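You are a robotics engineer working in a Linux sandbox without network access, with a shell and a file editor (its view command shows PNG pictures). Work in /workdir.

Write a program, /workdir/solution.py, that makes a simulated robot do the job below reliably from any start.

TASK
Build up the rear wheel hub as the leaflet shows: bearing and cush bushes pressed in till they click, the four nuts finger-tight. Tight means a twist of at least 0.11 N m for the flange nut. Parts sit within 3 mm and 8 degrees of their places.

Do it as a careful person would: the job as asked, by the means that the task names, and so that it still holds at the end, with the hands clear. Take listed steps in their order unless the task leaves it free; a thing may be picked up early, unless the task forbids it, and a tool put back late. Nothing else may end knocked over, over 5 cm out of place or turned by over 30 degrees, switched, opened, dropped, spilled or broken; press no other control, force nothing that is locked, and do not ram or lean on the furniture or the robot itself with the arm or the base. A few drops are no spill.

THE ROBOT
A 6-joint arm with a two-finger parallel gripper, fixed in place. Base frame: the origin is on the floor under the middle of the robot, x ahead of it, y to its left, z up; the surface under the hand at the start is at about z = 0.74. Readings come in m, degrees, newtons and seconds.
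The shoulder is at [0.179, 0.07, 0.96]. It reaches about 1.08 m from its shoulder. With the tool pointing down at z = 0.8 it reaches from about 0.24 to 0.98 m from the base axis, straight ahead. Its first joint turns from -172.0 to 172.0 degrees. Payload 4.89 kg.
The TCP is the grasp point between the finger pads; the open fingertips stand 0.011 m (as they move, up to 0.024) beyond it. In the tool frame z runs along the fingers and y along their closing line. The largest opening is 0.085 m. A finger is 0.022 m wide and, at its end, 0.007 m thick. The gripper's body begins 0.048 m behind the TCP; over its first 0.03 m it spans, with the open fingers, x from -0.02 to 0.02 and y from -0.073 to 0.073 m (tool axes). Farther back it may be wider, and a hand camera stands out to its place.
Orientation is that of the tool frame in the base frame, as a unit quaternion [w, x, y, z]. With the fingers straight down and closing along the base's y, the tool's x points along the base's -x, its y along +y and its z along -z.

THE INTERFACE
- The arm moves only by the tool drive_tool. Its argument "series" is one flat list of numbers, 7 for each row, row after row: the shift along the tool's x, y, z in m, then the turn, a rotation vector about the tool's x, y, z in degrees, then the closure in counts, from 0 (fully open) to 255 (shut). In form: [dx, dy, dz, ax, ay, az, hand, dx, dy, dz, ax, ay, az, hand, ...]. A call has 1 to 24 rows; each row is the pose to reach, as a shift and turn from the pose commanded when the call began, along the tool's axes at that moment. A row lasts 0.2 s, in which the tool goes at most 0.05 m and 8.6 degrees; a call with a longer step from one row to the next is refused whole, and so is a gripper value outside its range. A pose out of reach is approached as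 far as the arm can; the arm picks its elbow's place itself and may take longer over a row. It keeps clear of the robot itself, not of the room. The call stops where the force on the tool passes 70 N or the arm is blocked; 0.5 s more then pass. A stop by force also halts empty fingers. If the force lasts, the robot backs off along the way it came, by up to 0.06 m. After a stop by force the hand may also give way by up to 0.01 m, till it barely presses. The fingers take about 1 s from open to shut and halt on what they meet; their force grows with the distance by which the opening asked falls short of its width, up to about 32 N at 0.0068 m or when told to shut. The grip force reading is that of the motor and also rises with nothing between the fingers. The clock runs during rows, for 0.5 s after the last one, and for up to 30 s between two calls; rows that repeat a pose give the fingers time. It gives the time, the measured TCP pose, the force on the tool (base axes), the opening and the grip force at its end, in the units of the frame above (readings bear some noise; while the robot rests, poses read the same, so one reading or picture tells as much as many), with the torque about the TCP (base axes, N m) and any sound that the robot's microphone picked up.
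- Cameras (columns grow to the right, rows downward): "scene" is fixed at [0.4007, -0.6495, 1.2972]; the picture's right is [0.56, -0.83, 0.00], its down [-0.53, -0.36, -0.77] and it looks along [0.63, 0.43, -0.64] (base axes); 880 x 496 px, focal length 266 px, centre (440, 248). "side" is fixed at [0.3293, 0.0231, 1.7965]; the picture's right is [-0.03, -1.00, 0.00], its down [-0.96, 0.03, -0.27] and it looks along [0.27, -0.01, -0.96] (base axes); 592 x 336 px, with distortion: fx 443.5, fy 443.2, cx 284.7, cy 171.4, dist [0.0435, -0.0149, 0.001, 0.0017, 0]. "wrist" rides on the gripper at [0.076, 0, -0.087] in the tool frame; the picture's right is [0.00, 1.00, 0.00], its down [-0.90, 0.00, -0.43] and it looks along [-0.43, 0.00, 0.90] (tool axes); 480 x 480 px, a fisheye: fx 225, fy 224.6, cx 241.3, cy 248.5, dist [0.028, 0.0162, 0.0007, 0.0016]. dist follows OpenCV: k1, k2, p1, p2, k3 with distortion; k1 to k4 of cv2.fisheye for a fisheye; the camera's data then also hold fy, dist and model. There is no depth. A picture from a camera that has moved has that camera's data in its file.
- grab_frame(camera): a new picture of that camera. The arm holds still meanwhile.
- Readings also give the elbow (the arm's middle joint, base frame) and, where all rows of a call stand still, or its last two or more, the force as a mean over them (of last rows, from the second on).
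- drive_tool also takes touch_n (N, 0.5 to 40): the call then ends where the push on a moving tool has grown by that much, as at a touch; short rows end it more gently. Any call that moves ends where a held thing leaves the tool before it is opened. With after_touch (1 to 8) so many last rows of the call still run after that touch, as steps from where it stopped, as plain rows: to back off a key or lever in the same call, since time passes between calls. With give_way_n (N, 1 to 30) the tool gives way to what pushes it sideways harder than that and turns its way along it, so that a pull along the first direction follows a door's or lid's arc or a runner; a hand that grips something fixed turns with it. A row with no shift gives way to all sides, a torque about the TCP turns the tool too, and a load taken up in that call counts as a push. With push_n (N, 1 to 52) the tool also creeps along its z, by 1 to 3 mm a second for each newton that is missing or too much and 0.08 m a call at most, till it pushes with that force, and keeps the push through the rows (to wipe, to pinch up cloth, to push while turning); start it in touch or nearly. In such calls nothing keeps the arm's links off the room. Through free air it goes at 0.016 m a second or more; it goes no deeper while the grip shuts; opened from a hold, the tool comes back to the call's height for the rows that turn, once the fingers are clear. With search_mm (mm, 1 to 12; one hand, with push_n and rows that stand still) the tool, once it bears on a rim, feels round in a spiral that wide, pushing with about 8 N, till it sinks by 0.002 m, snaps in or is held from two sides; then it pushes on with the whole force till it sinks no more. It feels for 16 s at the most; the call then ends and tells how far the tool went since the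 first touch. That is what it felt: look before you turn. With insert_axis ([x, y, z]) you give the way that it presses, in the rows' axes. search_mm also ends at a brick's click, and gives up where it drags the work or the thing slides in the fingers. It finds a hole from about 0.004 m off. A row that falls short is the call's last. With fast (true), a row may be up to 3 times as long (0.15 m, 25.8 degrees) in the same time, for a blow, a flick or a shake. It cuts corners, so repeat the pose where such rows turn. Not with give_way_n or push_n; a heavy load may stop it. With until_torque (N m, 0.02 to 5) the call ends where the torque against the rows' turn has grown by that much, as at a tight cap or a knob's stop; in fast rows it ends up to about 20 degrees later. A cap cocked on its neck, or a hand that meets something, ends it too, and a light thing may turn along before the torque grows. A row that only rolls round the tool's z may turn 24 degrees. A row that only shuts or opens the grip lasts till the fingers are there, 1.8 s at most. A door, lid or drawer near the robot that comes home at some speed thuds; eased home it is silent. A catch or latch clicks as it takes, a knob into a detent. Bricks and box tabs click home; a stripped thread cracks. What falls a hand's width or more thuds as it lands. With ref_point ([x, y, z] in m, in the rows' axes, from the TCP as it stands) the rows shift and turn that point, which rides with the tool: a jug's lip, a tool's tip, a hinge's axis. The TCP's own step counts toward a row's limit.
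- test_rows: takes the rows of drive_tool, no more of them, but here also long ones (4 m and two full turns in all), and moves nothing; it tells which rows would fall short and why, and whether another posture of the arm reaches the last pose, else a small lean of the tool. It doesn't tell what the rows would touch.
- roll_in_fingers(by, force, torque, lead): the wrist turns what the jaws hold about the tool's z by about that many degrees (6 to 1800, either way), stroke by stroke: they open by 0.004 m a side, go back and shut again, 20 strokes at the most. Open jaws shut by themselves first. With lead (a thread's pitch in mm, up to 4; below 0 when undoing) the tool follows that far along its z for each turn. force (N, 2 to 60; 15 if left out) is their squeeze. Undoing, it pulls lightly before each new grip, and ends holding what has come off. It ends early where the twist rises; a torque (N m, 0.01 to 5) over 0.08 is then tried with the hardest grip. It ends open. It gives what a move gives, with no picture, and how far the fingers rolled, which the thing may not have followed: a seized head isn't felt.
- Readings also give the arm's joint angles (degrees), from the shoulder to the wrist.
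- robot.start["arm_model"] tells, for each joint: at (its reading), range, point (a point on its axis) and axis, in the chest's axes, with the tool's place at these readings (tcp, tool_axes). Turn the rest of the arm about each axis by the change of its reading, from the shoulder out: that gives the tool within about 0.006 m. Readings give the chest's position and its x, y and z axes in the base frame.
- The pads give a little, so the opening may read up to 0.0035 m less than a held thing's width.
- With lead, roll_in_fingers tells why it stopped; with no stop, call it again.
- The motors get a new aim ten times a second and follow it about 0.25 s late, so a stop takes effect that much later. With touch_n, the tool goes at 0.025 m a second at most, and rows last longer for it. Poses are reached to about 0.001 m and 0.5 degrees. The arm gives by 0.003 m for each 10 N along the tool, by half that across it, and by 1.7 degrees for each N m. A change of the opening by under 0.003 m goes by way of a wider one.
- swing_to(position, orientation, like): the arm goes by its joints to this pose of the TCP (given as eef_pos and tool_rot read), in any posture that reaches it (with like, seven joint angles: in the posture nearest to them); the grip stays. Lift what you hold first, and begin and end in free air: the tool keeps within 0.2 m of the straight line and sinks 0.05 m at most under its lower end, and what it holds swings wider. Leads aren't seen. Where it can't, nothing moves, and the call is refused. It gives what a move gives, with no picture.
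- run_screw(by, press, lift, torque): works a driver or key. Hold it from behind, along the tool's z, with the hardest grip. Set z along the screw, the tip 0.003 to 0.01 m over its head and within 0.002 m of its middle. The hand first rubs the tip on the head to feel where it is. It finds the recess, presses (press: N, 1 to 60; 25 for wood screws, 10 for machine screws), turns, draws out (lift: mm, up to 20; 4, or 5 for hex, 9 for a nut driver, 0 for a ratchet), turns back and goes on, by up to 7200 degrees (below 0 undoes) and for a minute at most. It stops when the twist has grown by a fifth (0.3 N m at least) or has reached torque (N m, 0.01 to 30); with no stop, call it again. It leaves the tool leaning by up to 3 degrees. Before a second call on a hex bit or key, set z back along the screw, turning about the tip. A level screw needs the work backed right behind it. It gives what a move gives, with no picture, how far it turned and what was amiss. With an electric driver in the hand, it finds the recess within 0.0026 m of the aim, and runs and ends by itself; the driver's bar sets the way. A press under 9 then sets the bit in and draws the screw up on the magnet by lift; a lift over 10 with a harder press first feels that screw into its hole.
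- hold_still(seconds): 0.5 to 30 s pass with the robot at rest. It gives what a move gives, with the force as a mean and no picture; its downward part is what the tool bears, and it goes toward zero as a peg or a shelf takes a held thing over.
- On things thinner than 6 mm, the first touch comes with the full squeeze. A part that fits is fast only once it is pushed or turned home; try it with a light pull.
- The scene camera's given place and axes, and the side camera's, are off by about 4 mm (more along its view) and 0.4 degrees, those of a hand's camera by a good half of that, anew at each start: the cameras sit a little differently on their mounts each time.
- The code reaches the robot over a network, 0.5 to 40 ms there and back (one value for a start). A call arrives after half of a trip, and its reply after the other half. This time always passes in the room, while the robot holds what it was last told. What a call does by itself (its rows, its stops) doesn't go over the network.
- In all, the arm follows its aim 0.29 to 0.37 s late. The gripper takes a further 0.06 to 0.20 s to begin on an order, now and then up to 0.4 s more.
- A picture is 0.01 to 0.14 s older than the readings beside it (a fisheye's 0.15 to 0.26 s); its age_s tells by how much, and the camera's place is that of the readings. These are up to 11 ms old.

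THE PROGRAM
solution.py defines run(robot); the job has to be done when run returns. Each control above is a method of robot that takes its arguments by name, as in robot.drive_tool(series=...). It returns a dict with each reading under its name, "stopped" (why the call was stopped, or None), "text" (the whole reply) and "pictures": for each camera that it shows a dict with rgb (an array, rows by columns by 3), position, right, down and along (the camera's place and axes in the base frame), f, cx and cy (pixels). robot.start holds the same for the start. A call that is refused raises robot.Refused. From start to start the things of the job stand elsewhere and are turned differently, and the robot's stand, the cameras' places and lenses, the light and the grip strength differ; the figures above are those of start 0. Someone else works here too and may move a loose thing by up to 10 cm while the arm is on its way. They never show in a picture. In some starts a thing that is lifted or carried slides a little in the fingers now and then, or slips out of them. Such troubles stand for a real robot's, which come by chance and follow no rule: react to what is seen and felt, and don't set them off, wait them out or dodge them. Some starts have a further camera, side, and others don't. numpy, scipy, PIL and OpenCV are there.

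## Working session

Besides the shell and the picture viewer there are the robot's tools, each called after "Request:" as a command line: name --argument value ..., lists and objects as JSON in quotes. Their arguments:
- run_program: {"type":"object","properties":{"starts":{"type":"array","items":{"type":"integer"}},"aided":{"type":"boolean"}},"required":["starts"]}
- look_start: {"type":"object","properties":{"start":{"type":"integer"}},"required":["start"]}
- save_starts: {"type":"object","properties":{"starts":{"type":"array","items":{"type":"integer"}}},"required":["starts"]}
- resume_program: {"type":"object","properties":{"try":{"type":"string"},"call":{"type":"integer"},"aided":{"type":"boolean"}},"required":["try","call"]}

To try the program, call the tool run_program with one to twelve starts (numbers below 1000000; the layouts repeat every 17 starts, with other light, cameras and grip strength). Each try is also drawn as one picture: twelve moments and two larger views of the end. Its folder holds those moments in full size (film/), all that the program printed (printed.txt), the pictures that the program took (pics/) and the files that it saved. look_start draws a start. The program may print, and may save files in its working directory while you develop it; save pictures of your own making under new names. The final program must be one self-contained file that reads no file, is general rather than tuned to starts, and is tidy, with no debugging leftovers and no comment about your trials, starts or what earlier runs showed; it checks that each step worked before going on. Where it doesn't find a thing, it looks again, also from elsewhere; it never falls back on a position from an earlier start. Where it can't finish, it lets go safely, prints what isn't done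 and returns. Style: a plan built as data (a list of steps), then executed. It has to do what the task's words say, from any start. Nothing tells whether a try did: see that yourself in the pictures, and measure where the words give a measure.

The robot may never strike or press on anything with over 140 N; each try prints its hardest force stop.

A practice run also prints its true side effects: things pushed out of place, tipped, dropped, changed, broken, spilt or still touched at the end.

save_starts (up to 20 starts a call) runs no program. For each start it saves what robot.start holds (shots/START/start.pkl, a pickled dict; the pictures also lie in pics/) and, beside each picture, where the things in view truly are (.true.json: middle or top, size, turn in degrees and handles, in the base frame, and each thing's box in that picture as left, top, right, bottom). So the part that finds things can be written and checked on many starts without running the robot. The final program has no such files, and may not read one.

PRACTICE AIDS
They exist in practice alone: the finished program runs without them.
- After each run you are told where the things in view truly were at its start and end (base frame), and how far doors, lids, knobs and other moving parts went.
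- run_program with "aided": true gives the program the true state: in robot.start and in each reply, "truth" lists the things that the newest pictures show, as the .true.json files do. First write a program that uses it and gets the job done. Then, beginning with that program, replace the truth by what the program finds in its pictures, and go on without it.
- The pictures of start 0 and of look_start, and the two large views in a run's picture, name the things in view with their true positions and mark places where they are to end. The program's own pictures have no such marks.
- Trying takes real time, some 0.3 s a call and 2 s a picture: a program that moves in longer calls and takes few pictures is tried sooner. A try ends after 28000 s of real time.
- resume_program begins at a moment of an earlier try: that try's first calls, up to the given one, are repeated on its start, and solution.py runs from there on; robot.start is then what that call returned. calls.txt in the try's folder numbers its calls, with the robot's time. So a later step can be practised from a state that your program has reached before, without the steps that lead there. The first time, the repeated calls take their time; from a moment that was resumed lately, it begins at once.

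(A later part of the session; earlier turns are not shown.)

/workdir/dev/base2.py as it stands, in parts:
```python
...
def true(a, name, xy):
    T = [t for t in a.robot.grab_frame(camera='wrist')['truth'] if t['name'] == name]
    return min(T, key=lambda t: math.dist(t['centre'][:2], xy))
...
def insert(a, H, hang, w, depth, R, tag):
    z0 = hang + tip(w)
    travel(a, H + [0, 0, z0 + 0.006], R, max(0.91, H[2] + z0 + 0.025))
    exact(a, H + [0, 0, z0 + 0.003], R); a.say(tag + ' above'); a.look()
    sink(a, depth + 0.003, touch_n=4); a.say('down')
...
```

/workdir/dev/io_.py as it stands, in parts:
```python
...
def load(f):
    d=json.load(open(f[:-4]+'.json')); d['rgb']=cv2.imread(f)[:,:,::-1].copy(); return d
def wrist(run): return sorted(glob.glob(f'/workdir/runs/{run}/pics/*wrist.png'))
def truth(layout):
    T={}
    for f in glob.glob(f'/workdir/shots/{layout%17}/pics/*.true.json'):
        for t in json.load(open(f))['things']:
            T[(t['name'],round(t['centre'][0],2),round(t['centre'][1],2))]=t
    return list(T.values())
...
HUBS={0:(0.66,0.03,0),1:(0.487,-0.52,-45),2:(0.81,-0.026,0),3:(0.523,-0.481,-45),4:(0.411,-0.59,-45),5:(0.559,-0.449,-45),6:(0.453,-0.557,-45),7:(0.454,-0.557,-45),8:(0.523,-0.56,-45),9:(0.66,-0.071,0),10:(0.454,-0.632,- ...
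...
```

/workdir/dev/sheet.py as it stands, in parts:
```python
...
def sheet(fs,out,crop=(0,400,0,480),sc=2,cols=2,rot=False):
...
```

```bash
cd /workdir && cat dev/io_.py dev/base.py dev/base2.py; cat solution.py; ls runs
```

```text
import json, glob, cv2, numpy as np, re
def load(f):
    d=json.load(open(f[:-4]+'.json')); d['rgb']=cv2.imread(f)[:,:,::-1].copy(); return d
def wrist(run): return sorted(glob.glob(f'/workdir/runs/{run}/pics/*wrist.png'))
def truth(layout):
    T={}
    for f in glob.glob(f'/workdir/shots/{layout%17}/pics/*.true.json'):
        for t in json.load(open(f))['things']:
            T[(t['name'],round(t['centre'][0],2),round(t['centre'][1],2))]=t
    return list(T.values())
def lib(*parts):
    import types,sys
    src=''.join(open(f).read() for f in sorted(glob.glob('/workdir/src/[a-y]_*.py')) if not parts or f.split('/')[-1][0] in parts)
    m=types.ModuleType('lib'); sys.modules['lib']=m; exec(compile(src,'lib','exec'),m.__dict__); return m
def view(L,f,opening=0.085,mount=np.zeros(6)):
    import math
    d=load(f)
    A=np.array([d['right'],d['down'],d['along']]).T
    c,s=math.cos(math.radians(25.5)),math.sin(math.radians(25.5))
    B=np.array([[0,1,0],[-c,0,-s],[-s,0,c]]).T
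    R=A@B.T
    p=np.array(d['position'])-R@np.array([0.076,0,-0.087])
    yaw=math.degrees(math.atan2(-R[0,1],R[1,1])); tilt=math.degrees(math.asin(R[:,2]@L.heading(yaw)))
    return L.View(d,L.Pose(p,yaw,tilt),opening,np.array(mount))
HUBS={0:(0.66,0.03,0),1:(0.487,-0.52,-45),2:(0.81,-0.026,0),3:(0.523,-0.481,-45),4:(0.411,-0.59,-45),5:(0.559,-0.449,-45),6:(0.453,-0.557,-45),7:(0.454,-0.557,-45),8:(0.523,-0.56,-45),9:(0.66,-0.071,0),10:(0.454,-0.632,-45),11:(0.695,0.313,45),12:(0.815,0.025,0),13:(0.556,-0.521,-45),14:(0.526,-0.488,-45),15:(0.562,-0.521,-45),16:(0.478,0.451,50)}
np.set_printoptions(precision=4, suppress=True, linewidth=170)
import math
import numpy as np
import cv2
from scipy.spatial.transform import Rotation as Rot
np.set_printoptions(precision=4, suppress=True, linewidth=160)

def quat_to_mat(q):
    return Rot.from_quat([q[1], q[2], q[3], q[0]]).as_matrix()

def down(yaw, tilt=0):
    """tool pointing down; yaw = heading of the direction from the camera to the TCP"""
    return Rot.from_euler('ZY', [yaw, 180 - tilt], degrees=True).as_matrix()

class Arm:
    def __init__(self, robot, hand=0):
        self.robot = robot
        self.last = robot.start
        self.hand = hand
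    @property
    def p(self): return np.array(self.last['eef_pos'], float)
    @property
    def R(self): return quat_to_mat(self.last['tool_rot'])
    def drive(self, rows, **kw):
        self.last = self.robot.drive_tool(series=[float(x) for r in rows for x in r], **kw)
        if self.last.get('heard'): print('   HEARD', self.last['heard'])
        return self.last
    def go(self, p=None, R=None, hand=None, step=0.04, turn=8.0, hold=0, **kw):
        p = self.p if p is None else np.array(p, float)
        R = self.R if R is None else R
        if hand is not None: self.hand = hand
        for _ in range(8):
            d = self.R.T @ (p - self.p)
            rv = np.degrees(Rot.from_matrix(self.R.T @ R).as_rotvec())
            n = max(1, math.ceil(np.linalg.norm(d) / step), math.ceil(np.linalg.norm(rv) / turn))
            m = min(n, 24 - hold)
            rows = [list(d * i / n) + list(rv * i / n) + [self.hand] for i in range(1, m + 1)]
            self.drive(rows + rows[-1:] * hold, **kw)
            if self.last['stopped']:
                break
            if m == n:
                break
        return self.last
    def fine(self, p, R, tol=0.0002, verbose=False):
        for i in range(5):
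            self.go(p, R, hold=1)
            e = np.array(p) - self.p
            a = np.degrees(Rot.from_matrix(self.R.T @ R).as_rotvec())
            if verbose: print('  fine', i, e*1000, a)
            if np.linalg.norm(e) < tol and np.linalg.norm(a) < 0.2: break
    def grip(self, hand):
        self.hand = hand
        return self.drive([[0,0,0,0,0,0,hand]])
    def look(self, cam='wrist'):
        return self.robot.grab_frame(camera=cam)['pictures'][cam]
    def say(self, tag):
        r = self.last
        ex = {k: v for k, v in r.items() if not k.startswith('stopped') and k not in ('text','clock','eef_pos','tool_rot','contact_force','torque','opening','grasp_force','joint angles','elbow',"joints allow a turn about the tool's z of",'chest position','chest axes','truth','pictures','arm_model')}
        print(tag, 't', r['clock'], r['eef_pos'], 'F', r['contact_force'], 'Tz', r['torque'][2], 'op', r['opening'], (r['stopped'] or '')[:70], ex or '')

def tip(w):
    return 0.02425 - 0.057 + math.sqrt(0.057**2 - (w/2 - 0.006)**2)
def counts(w):
    return float(np.clip(255 * (1 - w / 0.085), 0, 255))
HUB = np.array([0.660, 0.030, 0.828])
def travel(a, p, R, z=0.91):
    if a.p[2] < z - 0.002: a.go([a.p[0], a.p[1], z])
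    a.go([p[0], p[1], z], R)
    a.go(p, R)
def pick(a, xy, ztip, w, yaw):
    R = down(yaw)
    a.hand = counts(w + 0.016)
    travel(a, [xy[0], xy[1], ztip + tip(w) + 0.03], R)
    a.fine([xy[0], xy[1], ztip + tip(w)], R, tol=0.0006)
    a.say('at grasp')
    a.grip(255); a.say('gripped')
    a.go([xy[0], xy[1], 0.91]); a.last = a.robot.hold_still(seconds=0.5); a.say('lifted')
    a.look()
def still(a, n=3, **kw):
    return a.drive([[0,0,0,0,0,0,a.hand]]*n, **kw)

def true(a, name, xy):
    T = [t for t in a.robot.grab_frame(camera='wrist')['truth'] if t['name'] == name]
    return min(T, key=lambda t: math.dist(t['centre'][:2], xy))
def pick_true(a, name, xy, ztip, w, yaw):
    for _ in range(2):
        travel(a, [xy[0], xy[1], 0.83], down(yaw))
        xy = true(a, name, xy)['centre'][:2]
    R = down(yaw)
    a.grip(counts(w + 0.016))
    a.fine([xy[0], xy[1], ztip + tip(w)], R, tol=0.0007)
    a.say('at grasp')
    a.grip(255); a.say('gripped')
    a.go([xy[0], xy[1], 0.91]); a.last = a.robot.hold_still(seconds=0.5); a.say('lifted')
import math
import numpy as np
import cv2
from scipy.spatial.transform import Rotation as Rot
np.set_printoptions(precision=4, suppress=True, linewidth=160)

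def quat_to_mat(q):
    return Rot.from_quat([q[1], q[2], q[3], q[0]]).as_matrix()

def down(yaw, tilt=0):
    """tool pointing down; yaw = heading of the direction from the camera to the TCP"""
    return Rot.from_euler('ZY', [yaw, 180 - tilt], degrees=True).as_matrix()

class Arm:
    def __init__(self, robot, hand=0):
        self.robot = robot
        self.last = robot.start
        self.hand = hand
    @property
    def p(self): return np.array(self.last['eef_pos'], float)
    @property
    def R(self): return quat_to_mat(self.last['tool_rot'])
    def drive(self, rows, **kw):
        self.last = self.robot.drive_tool(series=[float(x) for r in rows for x in r], **kw)
        if self.last.get('heard'): print('   HEARD', self.last['heard'])
        return self.last
    def go(self, p=None, R=None, hand=None, step=0.04, turn=8.0, hold=0, **kw):
        p = self.p if p is None else np.array(p, float)
        R = self.R if R is None else R
        if hand is not None: self.hand = hand
        for _ in range(8):
            d = self.R.T @ (p - self.p)
            rv = np.degrees(Rot.from_matrix(self.R.T @ R).as_rotvec())
            n = max(1, math.ceil(np.linalg.norm(d) / step), math.ceil(np.linalg.norm(rv) / turn))
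            m = min(n, 24 - hold)
            rows = [list(d * i / n) + list(rv * i / n) + [self.hand] for i in range(1, m + 1)]
            self.drive(rows + rows[-1:] * hold, **kw)
            if self.last['stopped']:
                break
            if m == n:
                break
        return self.last
    def fine(self, p, R, tol=0.0002, verbose=False):
        for i in range(5):
            self.go(p, R, hold=1)
            e = np.array(p) - self.p
            a = np.degrees(Rot.from_matrix(self.R.T @ R).as_rotvec())
            if verbose: print('  fine', i, e*1000, a)
            if np.linalg.norm(e) < tol and np.linalg.norm(a) < 0.2: break
    def grip(self, hand):
        self.hand = hand
        return self.drive([[0,0,0,0,0,0,hand]])
    def look(self, cam='wrist'):
        return self.robot.grab_frame(camera=cam)['pictures'][cam]
    def say(self, tag):
        r = self.last
        ex = {k: v for k, v in r.items() if not k.startswith('stopped') and k not in ('text','clock','eef_pos','tool_rot','contact_force','torque','opening','grasp_force','joint angles','elbow',"joints allow a turn about the tool's z of",'chest position','chest axes','truth','pictures','arm_model')}
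        print(tag, 't', r['clock'], r['eef_pos'], 'F', r['contact_force'], 'Tz', r['torque'][2], 'op', r['opening'], (r['stopped'] or '')[:70], ex or '')

def tip(w):
    return 0.02425 - 0.057 + math.sqrt(0.057**2 - (w/2 - 0.006)**2)
def counts(w):
    return float(np.clip(255 * (1 - w / 0.085), 0, 255))
HUB = np.array([0.660, 0.030, 0.828])
def travel(a, p, R, z=0.91):
    if a.p[2] < z - 0.002: a.go([a.p[0], a.p[1], z])
    a.go([p[0], p[1], z], R)
    a.go(p, R)
def pick(a, xy, ztip, w, yaw):
    R = down(yaw)
    a.hand = counts(w + 0.016)
    travel(a, [xy[0], xy[1], ztip + tip(w) + 0.03], R)
    a.fine([xy[0], xy[1], ztip + tip(w)], R, tol=0.0006)
    a.say('at grasp')
    a.grip(255); a.say('gripped')
    a.go([xy[0], xy[1], 0.91]); a.last = a.robot.hold_still(seconds=0.5); a.say('lifted')
    a.look()
def still(a, n=3, **kw):
    return a.drive([[0,0,0,0,0,0,a.hand]]*n, **kw)

def true(a, name, xy):
    T = [t for t in a.robot.grab_frame(camera='wrist')['truth'] if t['name'] == name]
    return min(T, key=lambda t: math.dist(t['centre'][:2], xy))
def pick_true(a, name, xy, ztip, w, yaw):
    for _ in range(2):
        travel(a, [xy[0], xy[1], 0.83], down(yaw))
        xy = true(a, name, xy)['centre'][:2]
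    R = down(yaw)
    a.grip(counts(w + 0.016))
    a.fine([xy[0], xy[1], ztip + tip(w)], R, tol=0.0007)
    a.say('at grasp')
    a.grip(255); a.say('gripped')
    a.go([xy[0], xy[1], 0.91]); a.last = a.robot.hold_still(seconds=0.5); a.say('lifted')

def quat(R):
    q = Rot.from_matrix(R).as_quat(); return [float(q[3]), float(q[0]), float(q[1]), float(q[2])]
def exact(a, p, R):
    a.last = a.robot.swing_to(position=[float(x) for x in p], orientation=quat(R), like=a.last['joint angles'])
def sink(a, dz, step=0.001, **kw):
    n = min(24, max(1, math.ceil(dz / step)))
    return a.drive([[0, 0, dz * i / n, 0, 0, 0, a.hand] for i in range(1, n + 1)], **kw)
def pick2(a, name, xy, ztip, w, yaw=None):
    for _ in range(3):
        travel(a, [xy[0], xy[1], 0.83], a.R if yaw is None else down(yaw))
        T = a.robot.grab_frame(camera='wrist')['truth']
        t = min([t for t in T if t['name'] == name and t['centre'][2] < 0.78], key=lambda t: math.dist(t['centre'][:2], xy))
        moved = math.dist(xy, t['centre'][:2]) > 0.003
        xy = t['centre'][:2]
        if not moved and _ > 0: break
    if yaw is None:
        o = [q for q in T if q is not t]
        near = min(o, key=lambda q: math.dist(q['centre'][:2], xy))
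        d = np.array(near['centre'][:2]) - xy
        yaw = (math.degrees(math.atan2(d[1], d[0])) + 90) % 180 - 90
        if name == 'flange nut': yaw = yaw + (t['yaw'] - yaw + 30) % 60 - 30
    R = down(yaw)
    a.go([xy[0], xy[1], 0.83], R, hand=counts(w + 0.014))
    a.go([xy[0], xy[1], ztip + tip(w) + 0.005], R)
    exact(a, [xy[0], xy[1], ztip + tip(w)], R)
    a.grip(255); a.say('gripped ' + name)
    a.go([xy[0], xy[1], 0.91])
    return yaw
def insert(a, H, hang, w, depth, R, tag):
    z0 = hang + tip(w)
    travel(a, H + [0, 0, z0 + 0.006], R, max(0.91, H[2] + z0 + 0.025))
    exact(a, H + [0, 0, z0 + 0.003], R); a.say(tag + ' above'); a.look()
    sink(a, depth + 0.003, touch_n=4); a.say('down')
def press(a, H, R):
    a.go(H + [0, 0, 0.05]); a.grip(255)
    exact(a, H + [0, 0, 0.045], R)
    sink(a, 0.03, 0.002, touch_n=12); a.say('press')
    a.go(H + [0, 0, 0.06])

import math
import numpy as np
import cv2
from scipy.spatial.transform import Rotation as Rot
np.set_printoptions(precision=4, suppress=True, linewidth=160)

def quat_to_mat(q):
    return Rot.from_quat([q[1], q[2], q[3], q[0]]).as_matrix()

def down(yaw, tilt=0):
    """tool pointing down; yaw = heading of the direction from the camera to the TCP"""
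    return Rot.from_euler('ZY', [yaw, 180 - tilt], degrees=True).as_matrix()

class Arm:
    def __init__(self, robot, hand=0):
        self.robot = robot
        self.last = robot.start
        self.hand = hand
    @property
    def p(self): return np.array(self.last['eef_pos'], float)
    @property
    def R(self): return quat_to_mat(self.last['tool_rot'])
    def drive(self, rows, **kw):
        self.last = self.robot.drive_tool(series=[float(x) for r in rows for x in r], **kw)
        if self.last.get('heard'): print('   HEARD', self.last['heard'])
        return self.last
    def go(self, p=None, R=None, hand=None, step=0.04, turn=8.0, hold=0, **kw):
        p = self.p if p is None else np.array(p, float)
        R = self.R if R is None else R
        if hand is not None: self.hand = hand
        for _ in range(8):
            d = self.R.T @ (p - self.p)
            rv = np.degrees(Rot.from_matrix(self.R.T @ R).as_rotvec())
            n = max(1, math.ceil(np.linalg.norm(d) / step), math.ceil(np.linalg.norm(rv) / turn))
            m = min(n, 24 - hold)
            rows = [list(d * i / n) + list(rv * i / n) + [self.hand] for i in range(1, m + 1)]
            self.drive(rows + rows[-1:] * hold, **kw)
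            if self.last['stopped']:
                break
            if m == n:
                break
        return self.last
    def fine(self, p, R, tol=0.0002, verbose=False):
        for i in range(5):
            self.go(p, R, hold=1)
            e = np.array(p) - self.p
            a = np.degrees(Rot.from_matrix(self.R.T @ R).as_rotvec())
            if verbose: print('  fine', i, e*1000, a)
            if np.linalg.norm(e) < tol and np.linalg.norm(a) < 0.2: break
    def grip(self, hand):
        self.hand = hand
        return self.drive([[0,0,0,0,0,0,hand]])
    def look(self, cam='wrist'):
        return self.robot.grab_frame(camera=cam)['pictures'][cam]
    def say(self, tag):
        r = self.last
        ex = {k: v for k, v in r.items() if not k.startswith('stopped') and k not in ('text','clock','eef_pos','tool_rot','contact_force','torque','opening','grasp_force','joint angles','elbow',"joints allow a turn about the tool's z of",'chest position','chest axes','truth','pictures','arm_model')}
        print(tag, 't', r['clock'], r['eef_pos'], 'F', r['contact_force'], 'Tz', r['torque'][2], 'op', r['opening'], (r['stopped'] or '')[:70], ex or '')

def tip(w):
    return 0.02425 - 0.057 + math.sqrt(0.057**2 - (w/2 - 0.006)**2)
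def counts(w):
    return float(np.clip(255 * (1 - w / 0.085), 0, 255))
HUB = np.array([0.660, 0.030, 0.828])
def travel(a, p, R, z=0.91):
    if a.p[2] < z - 0.002: a.go([a.p[0], a.p[1], z])
    a.go([p[0], p[1], z], R)
    a.go(p, R)
def pick(a, xy, ztip, w, yaw):
    R = down(yaw)
    a.hand = counts(w + 0.016)
    travel(a, [xy[0], xy[1], ztip + tip(w) + 0.03], R)
    a.fine([xy[0], xy[1], ztip + tip(w)], R, tol=0.0006)
    a.say('at grasp')
    a.grip(255); a.say('gripped')
    a.go([xy[0], xy[1], 0.91]); a.last = a.robot.hold_still(seconds=0.5); a.say('lifted')
    a.look()
def still(a, n=3, **kw):
    return a.drive([[0,0,0,0,0,0,a.hand]]*n, **kw)

def true(a, name, xy):
    T = [t for t in a.robot.grab_frame(camera='wrist')['truth'] if t['name'] == name]
    return min(T, key=lambda t: math.dist(t['centre'][:2], xy))
def pick_true(a, name, xy, ztip, w, yaw):
    for _ in range(2):
        travel(a, [xy[0], xy[1], 0.83], down(yaw))
        xy = true(a, name, xy)['centre'][:2]
    R = down(yaw)
    a.grip(counts(w + 0.016))
    a.fine([xy[0], xy[1], ztip + tip(w)], R, tol=0.0007)
    a.say('at grasp')
    a.grip(255); a.say('gripped')
    a.go([xy[0], xy[1], 0.91]); a.last = a.robot.hold_still(seconds=0.5); a.say('lifted')

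def run(robot):
    a = Arm(robot)
    b0 = math.degrees(math.atan2(a.p[1], a.p[0]))
    B = [-65, -30, 5, 40]
    if b0 > -12: B = B[::-1]
    a.go([a.p[0], a.p[1], 1.10])
    for b in B:
        d = np.array([math.cos(math.radians(b)), math.sin(math.radians(b)), 0])
        a.go(d * 0.55 + [0, 0, 1.10], down(b, 20), step=0.049, turn=8.4, hold=1)
        a.look()
        if a.last['stopped']: a.say('view')
002_start16
003_start0
004_start0
005_start0
006_start0
007_start0
008_start0
009_start0
010_start0
011_start0
012_start0
013_start0
014_start0
015_start0
016_start0
017_start17
017_start18
017_start19
017_start20
017_start21
017_start22
017_start23
017_start24
017_start25
017_start26
017_start27
017_start28
018_start29
018_start30
018_start31
018_start32
018_start33
```

```bash
cd /workdir && ls start0/pics runs/012_start0 runs/012_start0/pics | head -80; cat dev/sheet.py; cat dev/t4.py; python3 -c "
import json
d=json.load(open('shots/0/pics/000_scene.true.json'))
print(d.keys())
for t in d['things']: print({k:v for k,v in t.items() if k!='box'})
"
```

```text
runs/012_start0:
calls.txt
film
film.png
pics
printed.txt
solution.py

runs/012_start0/pics:
000_scene.json
000_scene.png
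000_side.json
000_side.png
000_wrist.json
000_wrist.png
003_wrist.json
003_wrist.png
008_wrist.json
008_wrist.png
019_wrist.json
019_wrist.png
027_wrist.json
027_wrist.png
031_wrist.json
031_wrist.png
042_wrist.json
042_wrist.png
056_wrist.json
056_wrist.png
060_wrist.json
060_wrist.png
071_wrist.json
071_wrist.png
085_wrist.json
085_wrist.png
089_wrist.json
089_wrist.png
100_wrist.json
100_wrist.png
113_wrist.json
113_wrist.png
118_wrist.json
118_wrist.png
129_wrist.json
129_wrist.png
142_wrist.json
142_wrist.png
146_wrist.json
146_wrist.png
157_wrist.json
157_wrist.png
166_wrist.json
166_wrist.png
170_wrist.json
170_wrist.png
174_wrist.json
174_wrist.png
184_wrist.json
184_wrist.png
189_wrist.json
189_wrist.png
190_wrist.json
190_wrist.png
200_wrist.json
200_wrist.png
205_wrist.json
205_wrist.png
208_wrist.json
208_wrist.png
209_wrist.json
209_wrist.png
211_wrist.json
211_wrist.png
214_wrist.json
214_wrist.png
215_wrist.json
215_wrist.png
218_wrist.json
218_wrist.png
222_wrist.json
import cv2,glob,numpy as np,sys
def sheet(fs,out,crop=(0,400,0,480),sc=2,cols=2,rot=False):
    ims=[]
    for f in fs:
        im=cv2.imread(f)[crop[0]:crop[1],crop[2]:crop[3]]
        if rot: im=im[::-1,::-1]
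        im=cv2.resize(im,None,fx=sc,fy=sc,interpolation=cv2.INTER_CUBIC)
        cv2.putText(im,f.split('/')[-1][:-4],(5,20),0,0.6,(0,0,255),2)
        ims.append(im)
    while len(ims)%cols: ims.append(np.zeros_like(ims[0]))
    cv2.imwrite(out,np.vstack([np.hstack(ims[i:i+cols]) for i in range(0,len(ims),cols)]))
import sys,time; sys.path.insert(0,'dev')
from io_ import *
L=lib('a','b','c')
ims=[]
for f,op in (('runs/017_start17/pics/008_wrist.png',0.085),('runs/017_start28/pics/003_wrist.png',0.085),('runs/012_start0/pics/229_wrist.png',0.015),('runs/012_start0/pics/205_wrist.png',0.053),('runs/012_start0/pics/056_wrist.png',0.0),('runs/012_start0/pics/218_wrist.png',0.062)):
    t0=time.time(); v=view(L,f,op); t1=time.time(); c=v.cover; print(t1-t0,time.time()-t1)
    I=v.image[...,::-1].astype(np.uint8).copy()
    cs,_=cv2.findContours(v.clear.astype(np.uint8),cv2.RETR_LIST,cv2.CHAIN_APPROX_NONE); cv2.drawContours(I,cs,-1,(0,0,255),1)
    ims.append(np.vstack([I[:400],cv2.cvtColor((c*255).astype(np.uint8),cv2.COLOR_GRAY2BGR)[:400]]))
cv2.imwrite('v/a.png',np.vstack([np.hstack(ims[:3]),np.hstack(ims[3:])]))
# calibration on run 005
V=[view(L,f) for f in wrist('005_start0')[1:9]]
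for v in V[:3]:
    print(L.match_holes([v],L.brightness,L.Grid((0.655,0.025),0.08,0.001),0.828,L.HUB_HOLES,0.053,np.arange(0,90,3)))
def clouds(view,x):
    view.correct(x[4:])
    return [view.project(L.circle(x[:3]+c,r)) for c,r in L.hole_centres(L.HUB_HOLES,x[3])]
t0=time.time()
F=L.fit_outlines(V,clouds,[0.658,0.03,0.828,1,0,0,0,0,0,0],[0.002,0.002,0.002,2]+[0.002]*3+[0.005]*3)
print(F.values[:4],F.values[4:7]*1000,np.degrees(F.values[7:]),F.support,F.error,time.time()-t0)
dict_keys(['time_s', 'things'])
{'name': 'distance tube', 'centre': [0.573, 0.119, 0.762], 'size': [0.018, 0.018, 0.045], 'yaw': 179.0, 'tilt': 0, 'foot_top_z': [0.74, 0.785]}
{'name': 'sprocket carrier', 'centre': [0.508, -0.167, 0.761], 'size': [0.108, 0.108, 0.042], 'yaw': 142.0, 'tilt': 0, 'foot_top_z': [0.74, 0.782]}
{'name': 'bright drive sprocket', 'centre': [0.653, 0.28, 0.757], 'size': [0.146, 0.146, 0.006], 'yaw': -101.0, 'tilt': 0, 'foot_top_z': [0.754, 0.76]}
{'name': 'axle collar', 'centre': [0.8, 0.02, 0.75], 'size': [0.02, 0.02, 0.02], 'yaw': -29.0, 'tilt': 0, 'foot_top_z': [0.74, 0.76]}
{'name': 'wheel bearing', 'centre': [0.532, -0.003, 0.746], 'size': [0.037, 0.037, 0.012], 'yaw': 23.0, 'tilt': 0, 'foot_top_z': [0.74, 0.752]}
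{'name': 'cush bush', 'centre': [0.632, -0.287, 0.752], 'size': [0.022, 0.022, 0.024], 'yaw': 141.0, 'tilt': 0, 'foot_top_z': [0.74, 0.764]}
{'name': 'cush bush', 'centre': [0.639, -0.094, 0.752], 'size': [0.022, 0.022, 0.024], 'yaw': -60.0, 'tilt': 0, 'foot_top_z': [0.74, 0.764]}
{'name': 'cush bush', 'centre': [0.538, -0.29, 0.752], 'size': [0.022, 0.022, 0.024], 'yaw': 73.0, 'tilt': 0, 'foot_top_z': [0.74, 0.764]}
{'name': 'cush bush', 'centre': [0.687, -0.324, 0.752], 'size': [0.022, 0.022, 0.024], 'yaw': 177.0, 'tilt': 0, 'foot_top_z': [0.74, 0.764]}
{'name': 'flange nut', 'centre': [0.796, 0.222, 0.746], 'size': [0.018, 0.018, 0.012], 'yaw': 138.0, 'tilt': 0, 'foot_top_z': [0.74, 0.752]}
{'name': 'flange nut', 'centre': [0.824, 0.332, 0.746], 'size': [0.018, 0.018, 0.012], 'yaw': 76.0, 'tilt': 0, 'foot_top_z': [0.74, 0.752]}
{'name': 'flange nut', 'centre': [0.854, 0.273, 0.746], 'size': [0.018, 0.018, 0.012], 'yaw': -118.0, 'tilt': 0, 'foot_top_z': [0.74, 0.752]}
{'name': 'flange nut', 'centre': [0.719, -0.157, 0.746], 'size': [0.018, 0.018, 0.012], 'yaw': -147.0, 'tilt': 0, 'foot_top_z': [0.74, 0.752]}
{'name': 'red-ringed bright gear', 'centre': [0.56, -0.495, 0.748], 'size': [0.05, 0.05, 0.015], 'yaw': -90.0, 'tilt': 0, 'foot_top_z': [0.74, 0.755]}
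{'name': 'blue-ringed bright gear', 'centre': [0.65, -0.415, 0.748], 'size': [0.038, 0.038, 0.015], 'yaw': -90.0, 'tilt': 0, 'foot_top_z': [0.74, 0.755]}
```

View /workdir/start0/pics/000_side.png

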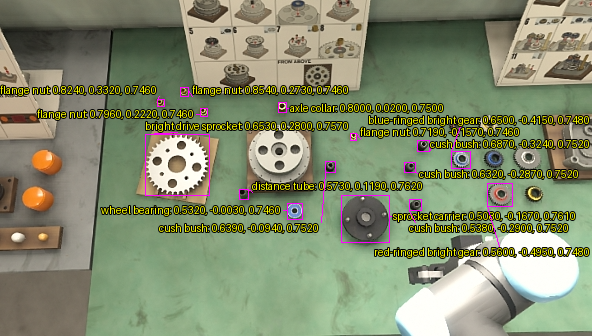

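```bash
cd /workdir && python3 -c "
import sys; sys.path.insert(0,'dev')
from sheet import *
import glob
fs=sorted(glob.glob('runs/017_start28/pics/*wrist.png'))[1:]+sorted(glob.glob('runs/017_start20/pics/*wrist.png'))[1:]
sheet(fs,'v/a.png',crop=(0,420,0,480),sc=1,cols=4)
fs=[f'runs/012_start0/pics/{n:03d}_wrist.png' for n in (3,8,19,27,31,42,166,170,174,189,190,200)]
sheet(fs,'v/b.png',crop=(0,420,0,480),sc=1,cols=4)
"
python3 - <<'E'
import sys; sys.path.insert(0,'/workdir/dev')
from io_ import *
import math
for l in range(17):
    T=truth(l)
    from collections import Counter
    c=Counter(t['name'] for t in T)
    print(l,HUBS[l],[c[k] for k in ('distance tube','wheel bearing','cush bush','sprocket carrier','bright drive sprocket','flange nut','axle collar')], [k for k in c if k not in ('distance tube','wheel bearing','cush bush','sprocket carrier','bright drive sprocket','flange nut','axle collar')])
E
```

```text
0 (0.66, 0.03, 0) [1, 1, 4, 1, 1, 4, 1] ['red-ringed bright gear', 'blue-ringed bright gear']
1 (0.487, -0.52, -45) [1, 1, 4, 1, 1, 4, 1] ['sprocket board']
2 (0.81, -0.026, 0) [1, 1, 4, 1, 1, 4, 1] []
3 (0.523, -0.481, -45) [1, 1, 4, 1, 1, 4, 1] []
4 (0.411, -0.59, -45) [1, 1, 4, 1, 1, 3, 1] ['indicator bulb', 'indicator lens', 'sprocket board', 'stop lamp bulb']
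5 (0.559, -0.449, -45) [1, 1, 4, 1, 1, 4, 1] ['blue-ringed bright gear']
6 (0.453, -0.557, -45) [1, 1, 4, 1, 1, 4, 1] ['red-ringed bright gear', 'blue-ringed bright gear', 'blue-ringed dark gear']
7 (0.454, -0.557, -45) [1, 1, 4, 1, 1, 4, 1] ['sprocket board']
8 (0.523, -0.56, -45) [1, 1, 4, 1, 1, 4, 1] []
9 (0.66, -0.071, 0) [1, 1, 4, 1, 1, 4, 1] []
10 (0.454, -0.632, -45) [1, 1, 4, 1, 1, 4, 1] ['red-ringed bright gear', 'yellow-ringed dark gear', 'blue-ringed dark gear']
11 (0.695, 0.313, 45) [1, 1, 4, 1, 1, 4, 1] []
12 (0.815, 0.025, 0) [1, 1, 4, 1, 1, 4, 1] ['sprocket board']
13 (0.556, -0.521, -45) [1, 1, 4, 1, 1, 4, 1] ['indicator bulb', 'stop lamp bulb', 'sprocket board']
14 (0.526, -0.488, -45) [1, 1, 4, 1, 1, 4, 1] ['sprocket board']
15 (0.562, -0.521, -45) [1, 1, 4, 1, 1, 4, 1] ['red-ringed bright gear', 'yellow-ringed dark gear', 'blue-ringed bright gear']
16 (0.478, 0.451, 50) [1, 1, 4, 1, 1, 4, 1] ['sprocket board', 'hub leaflet']
```

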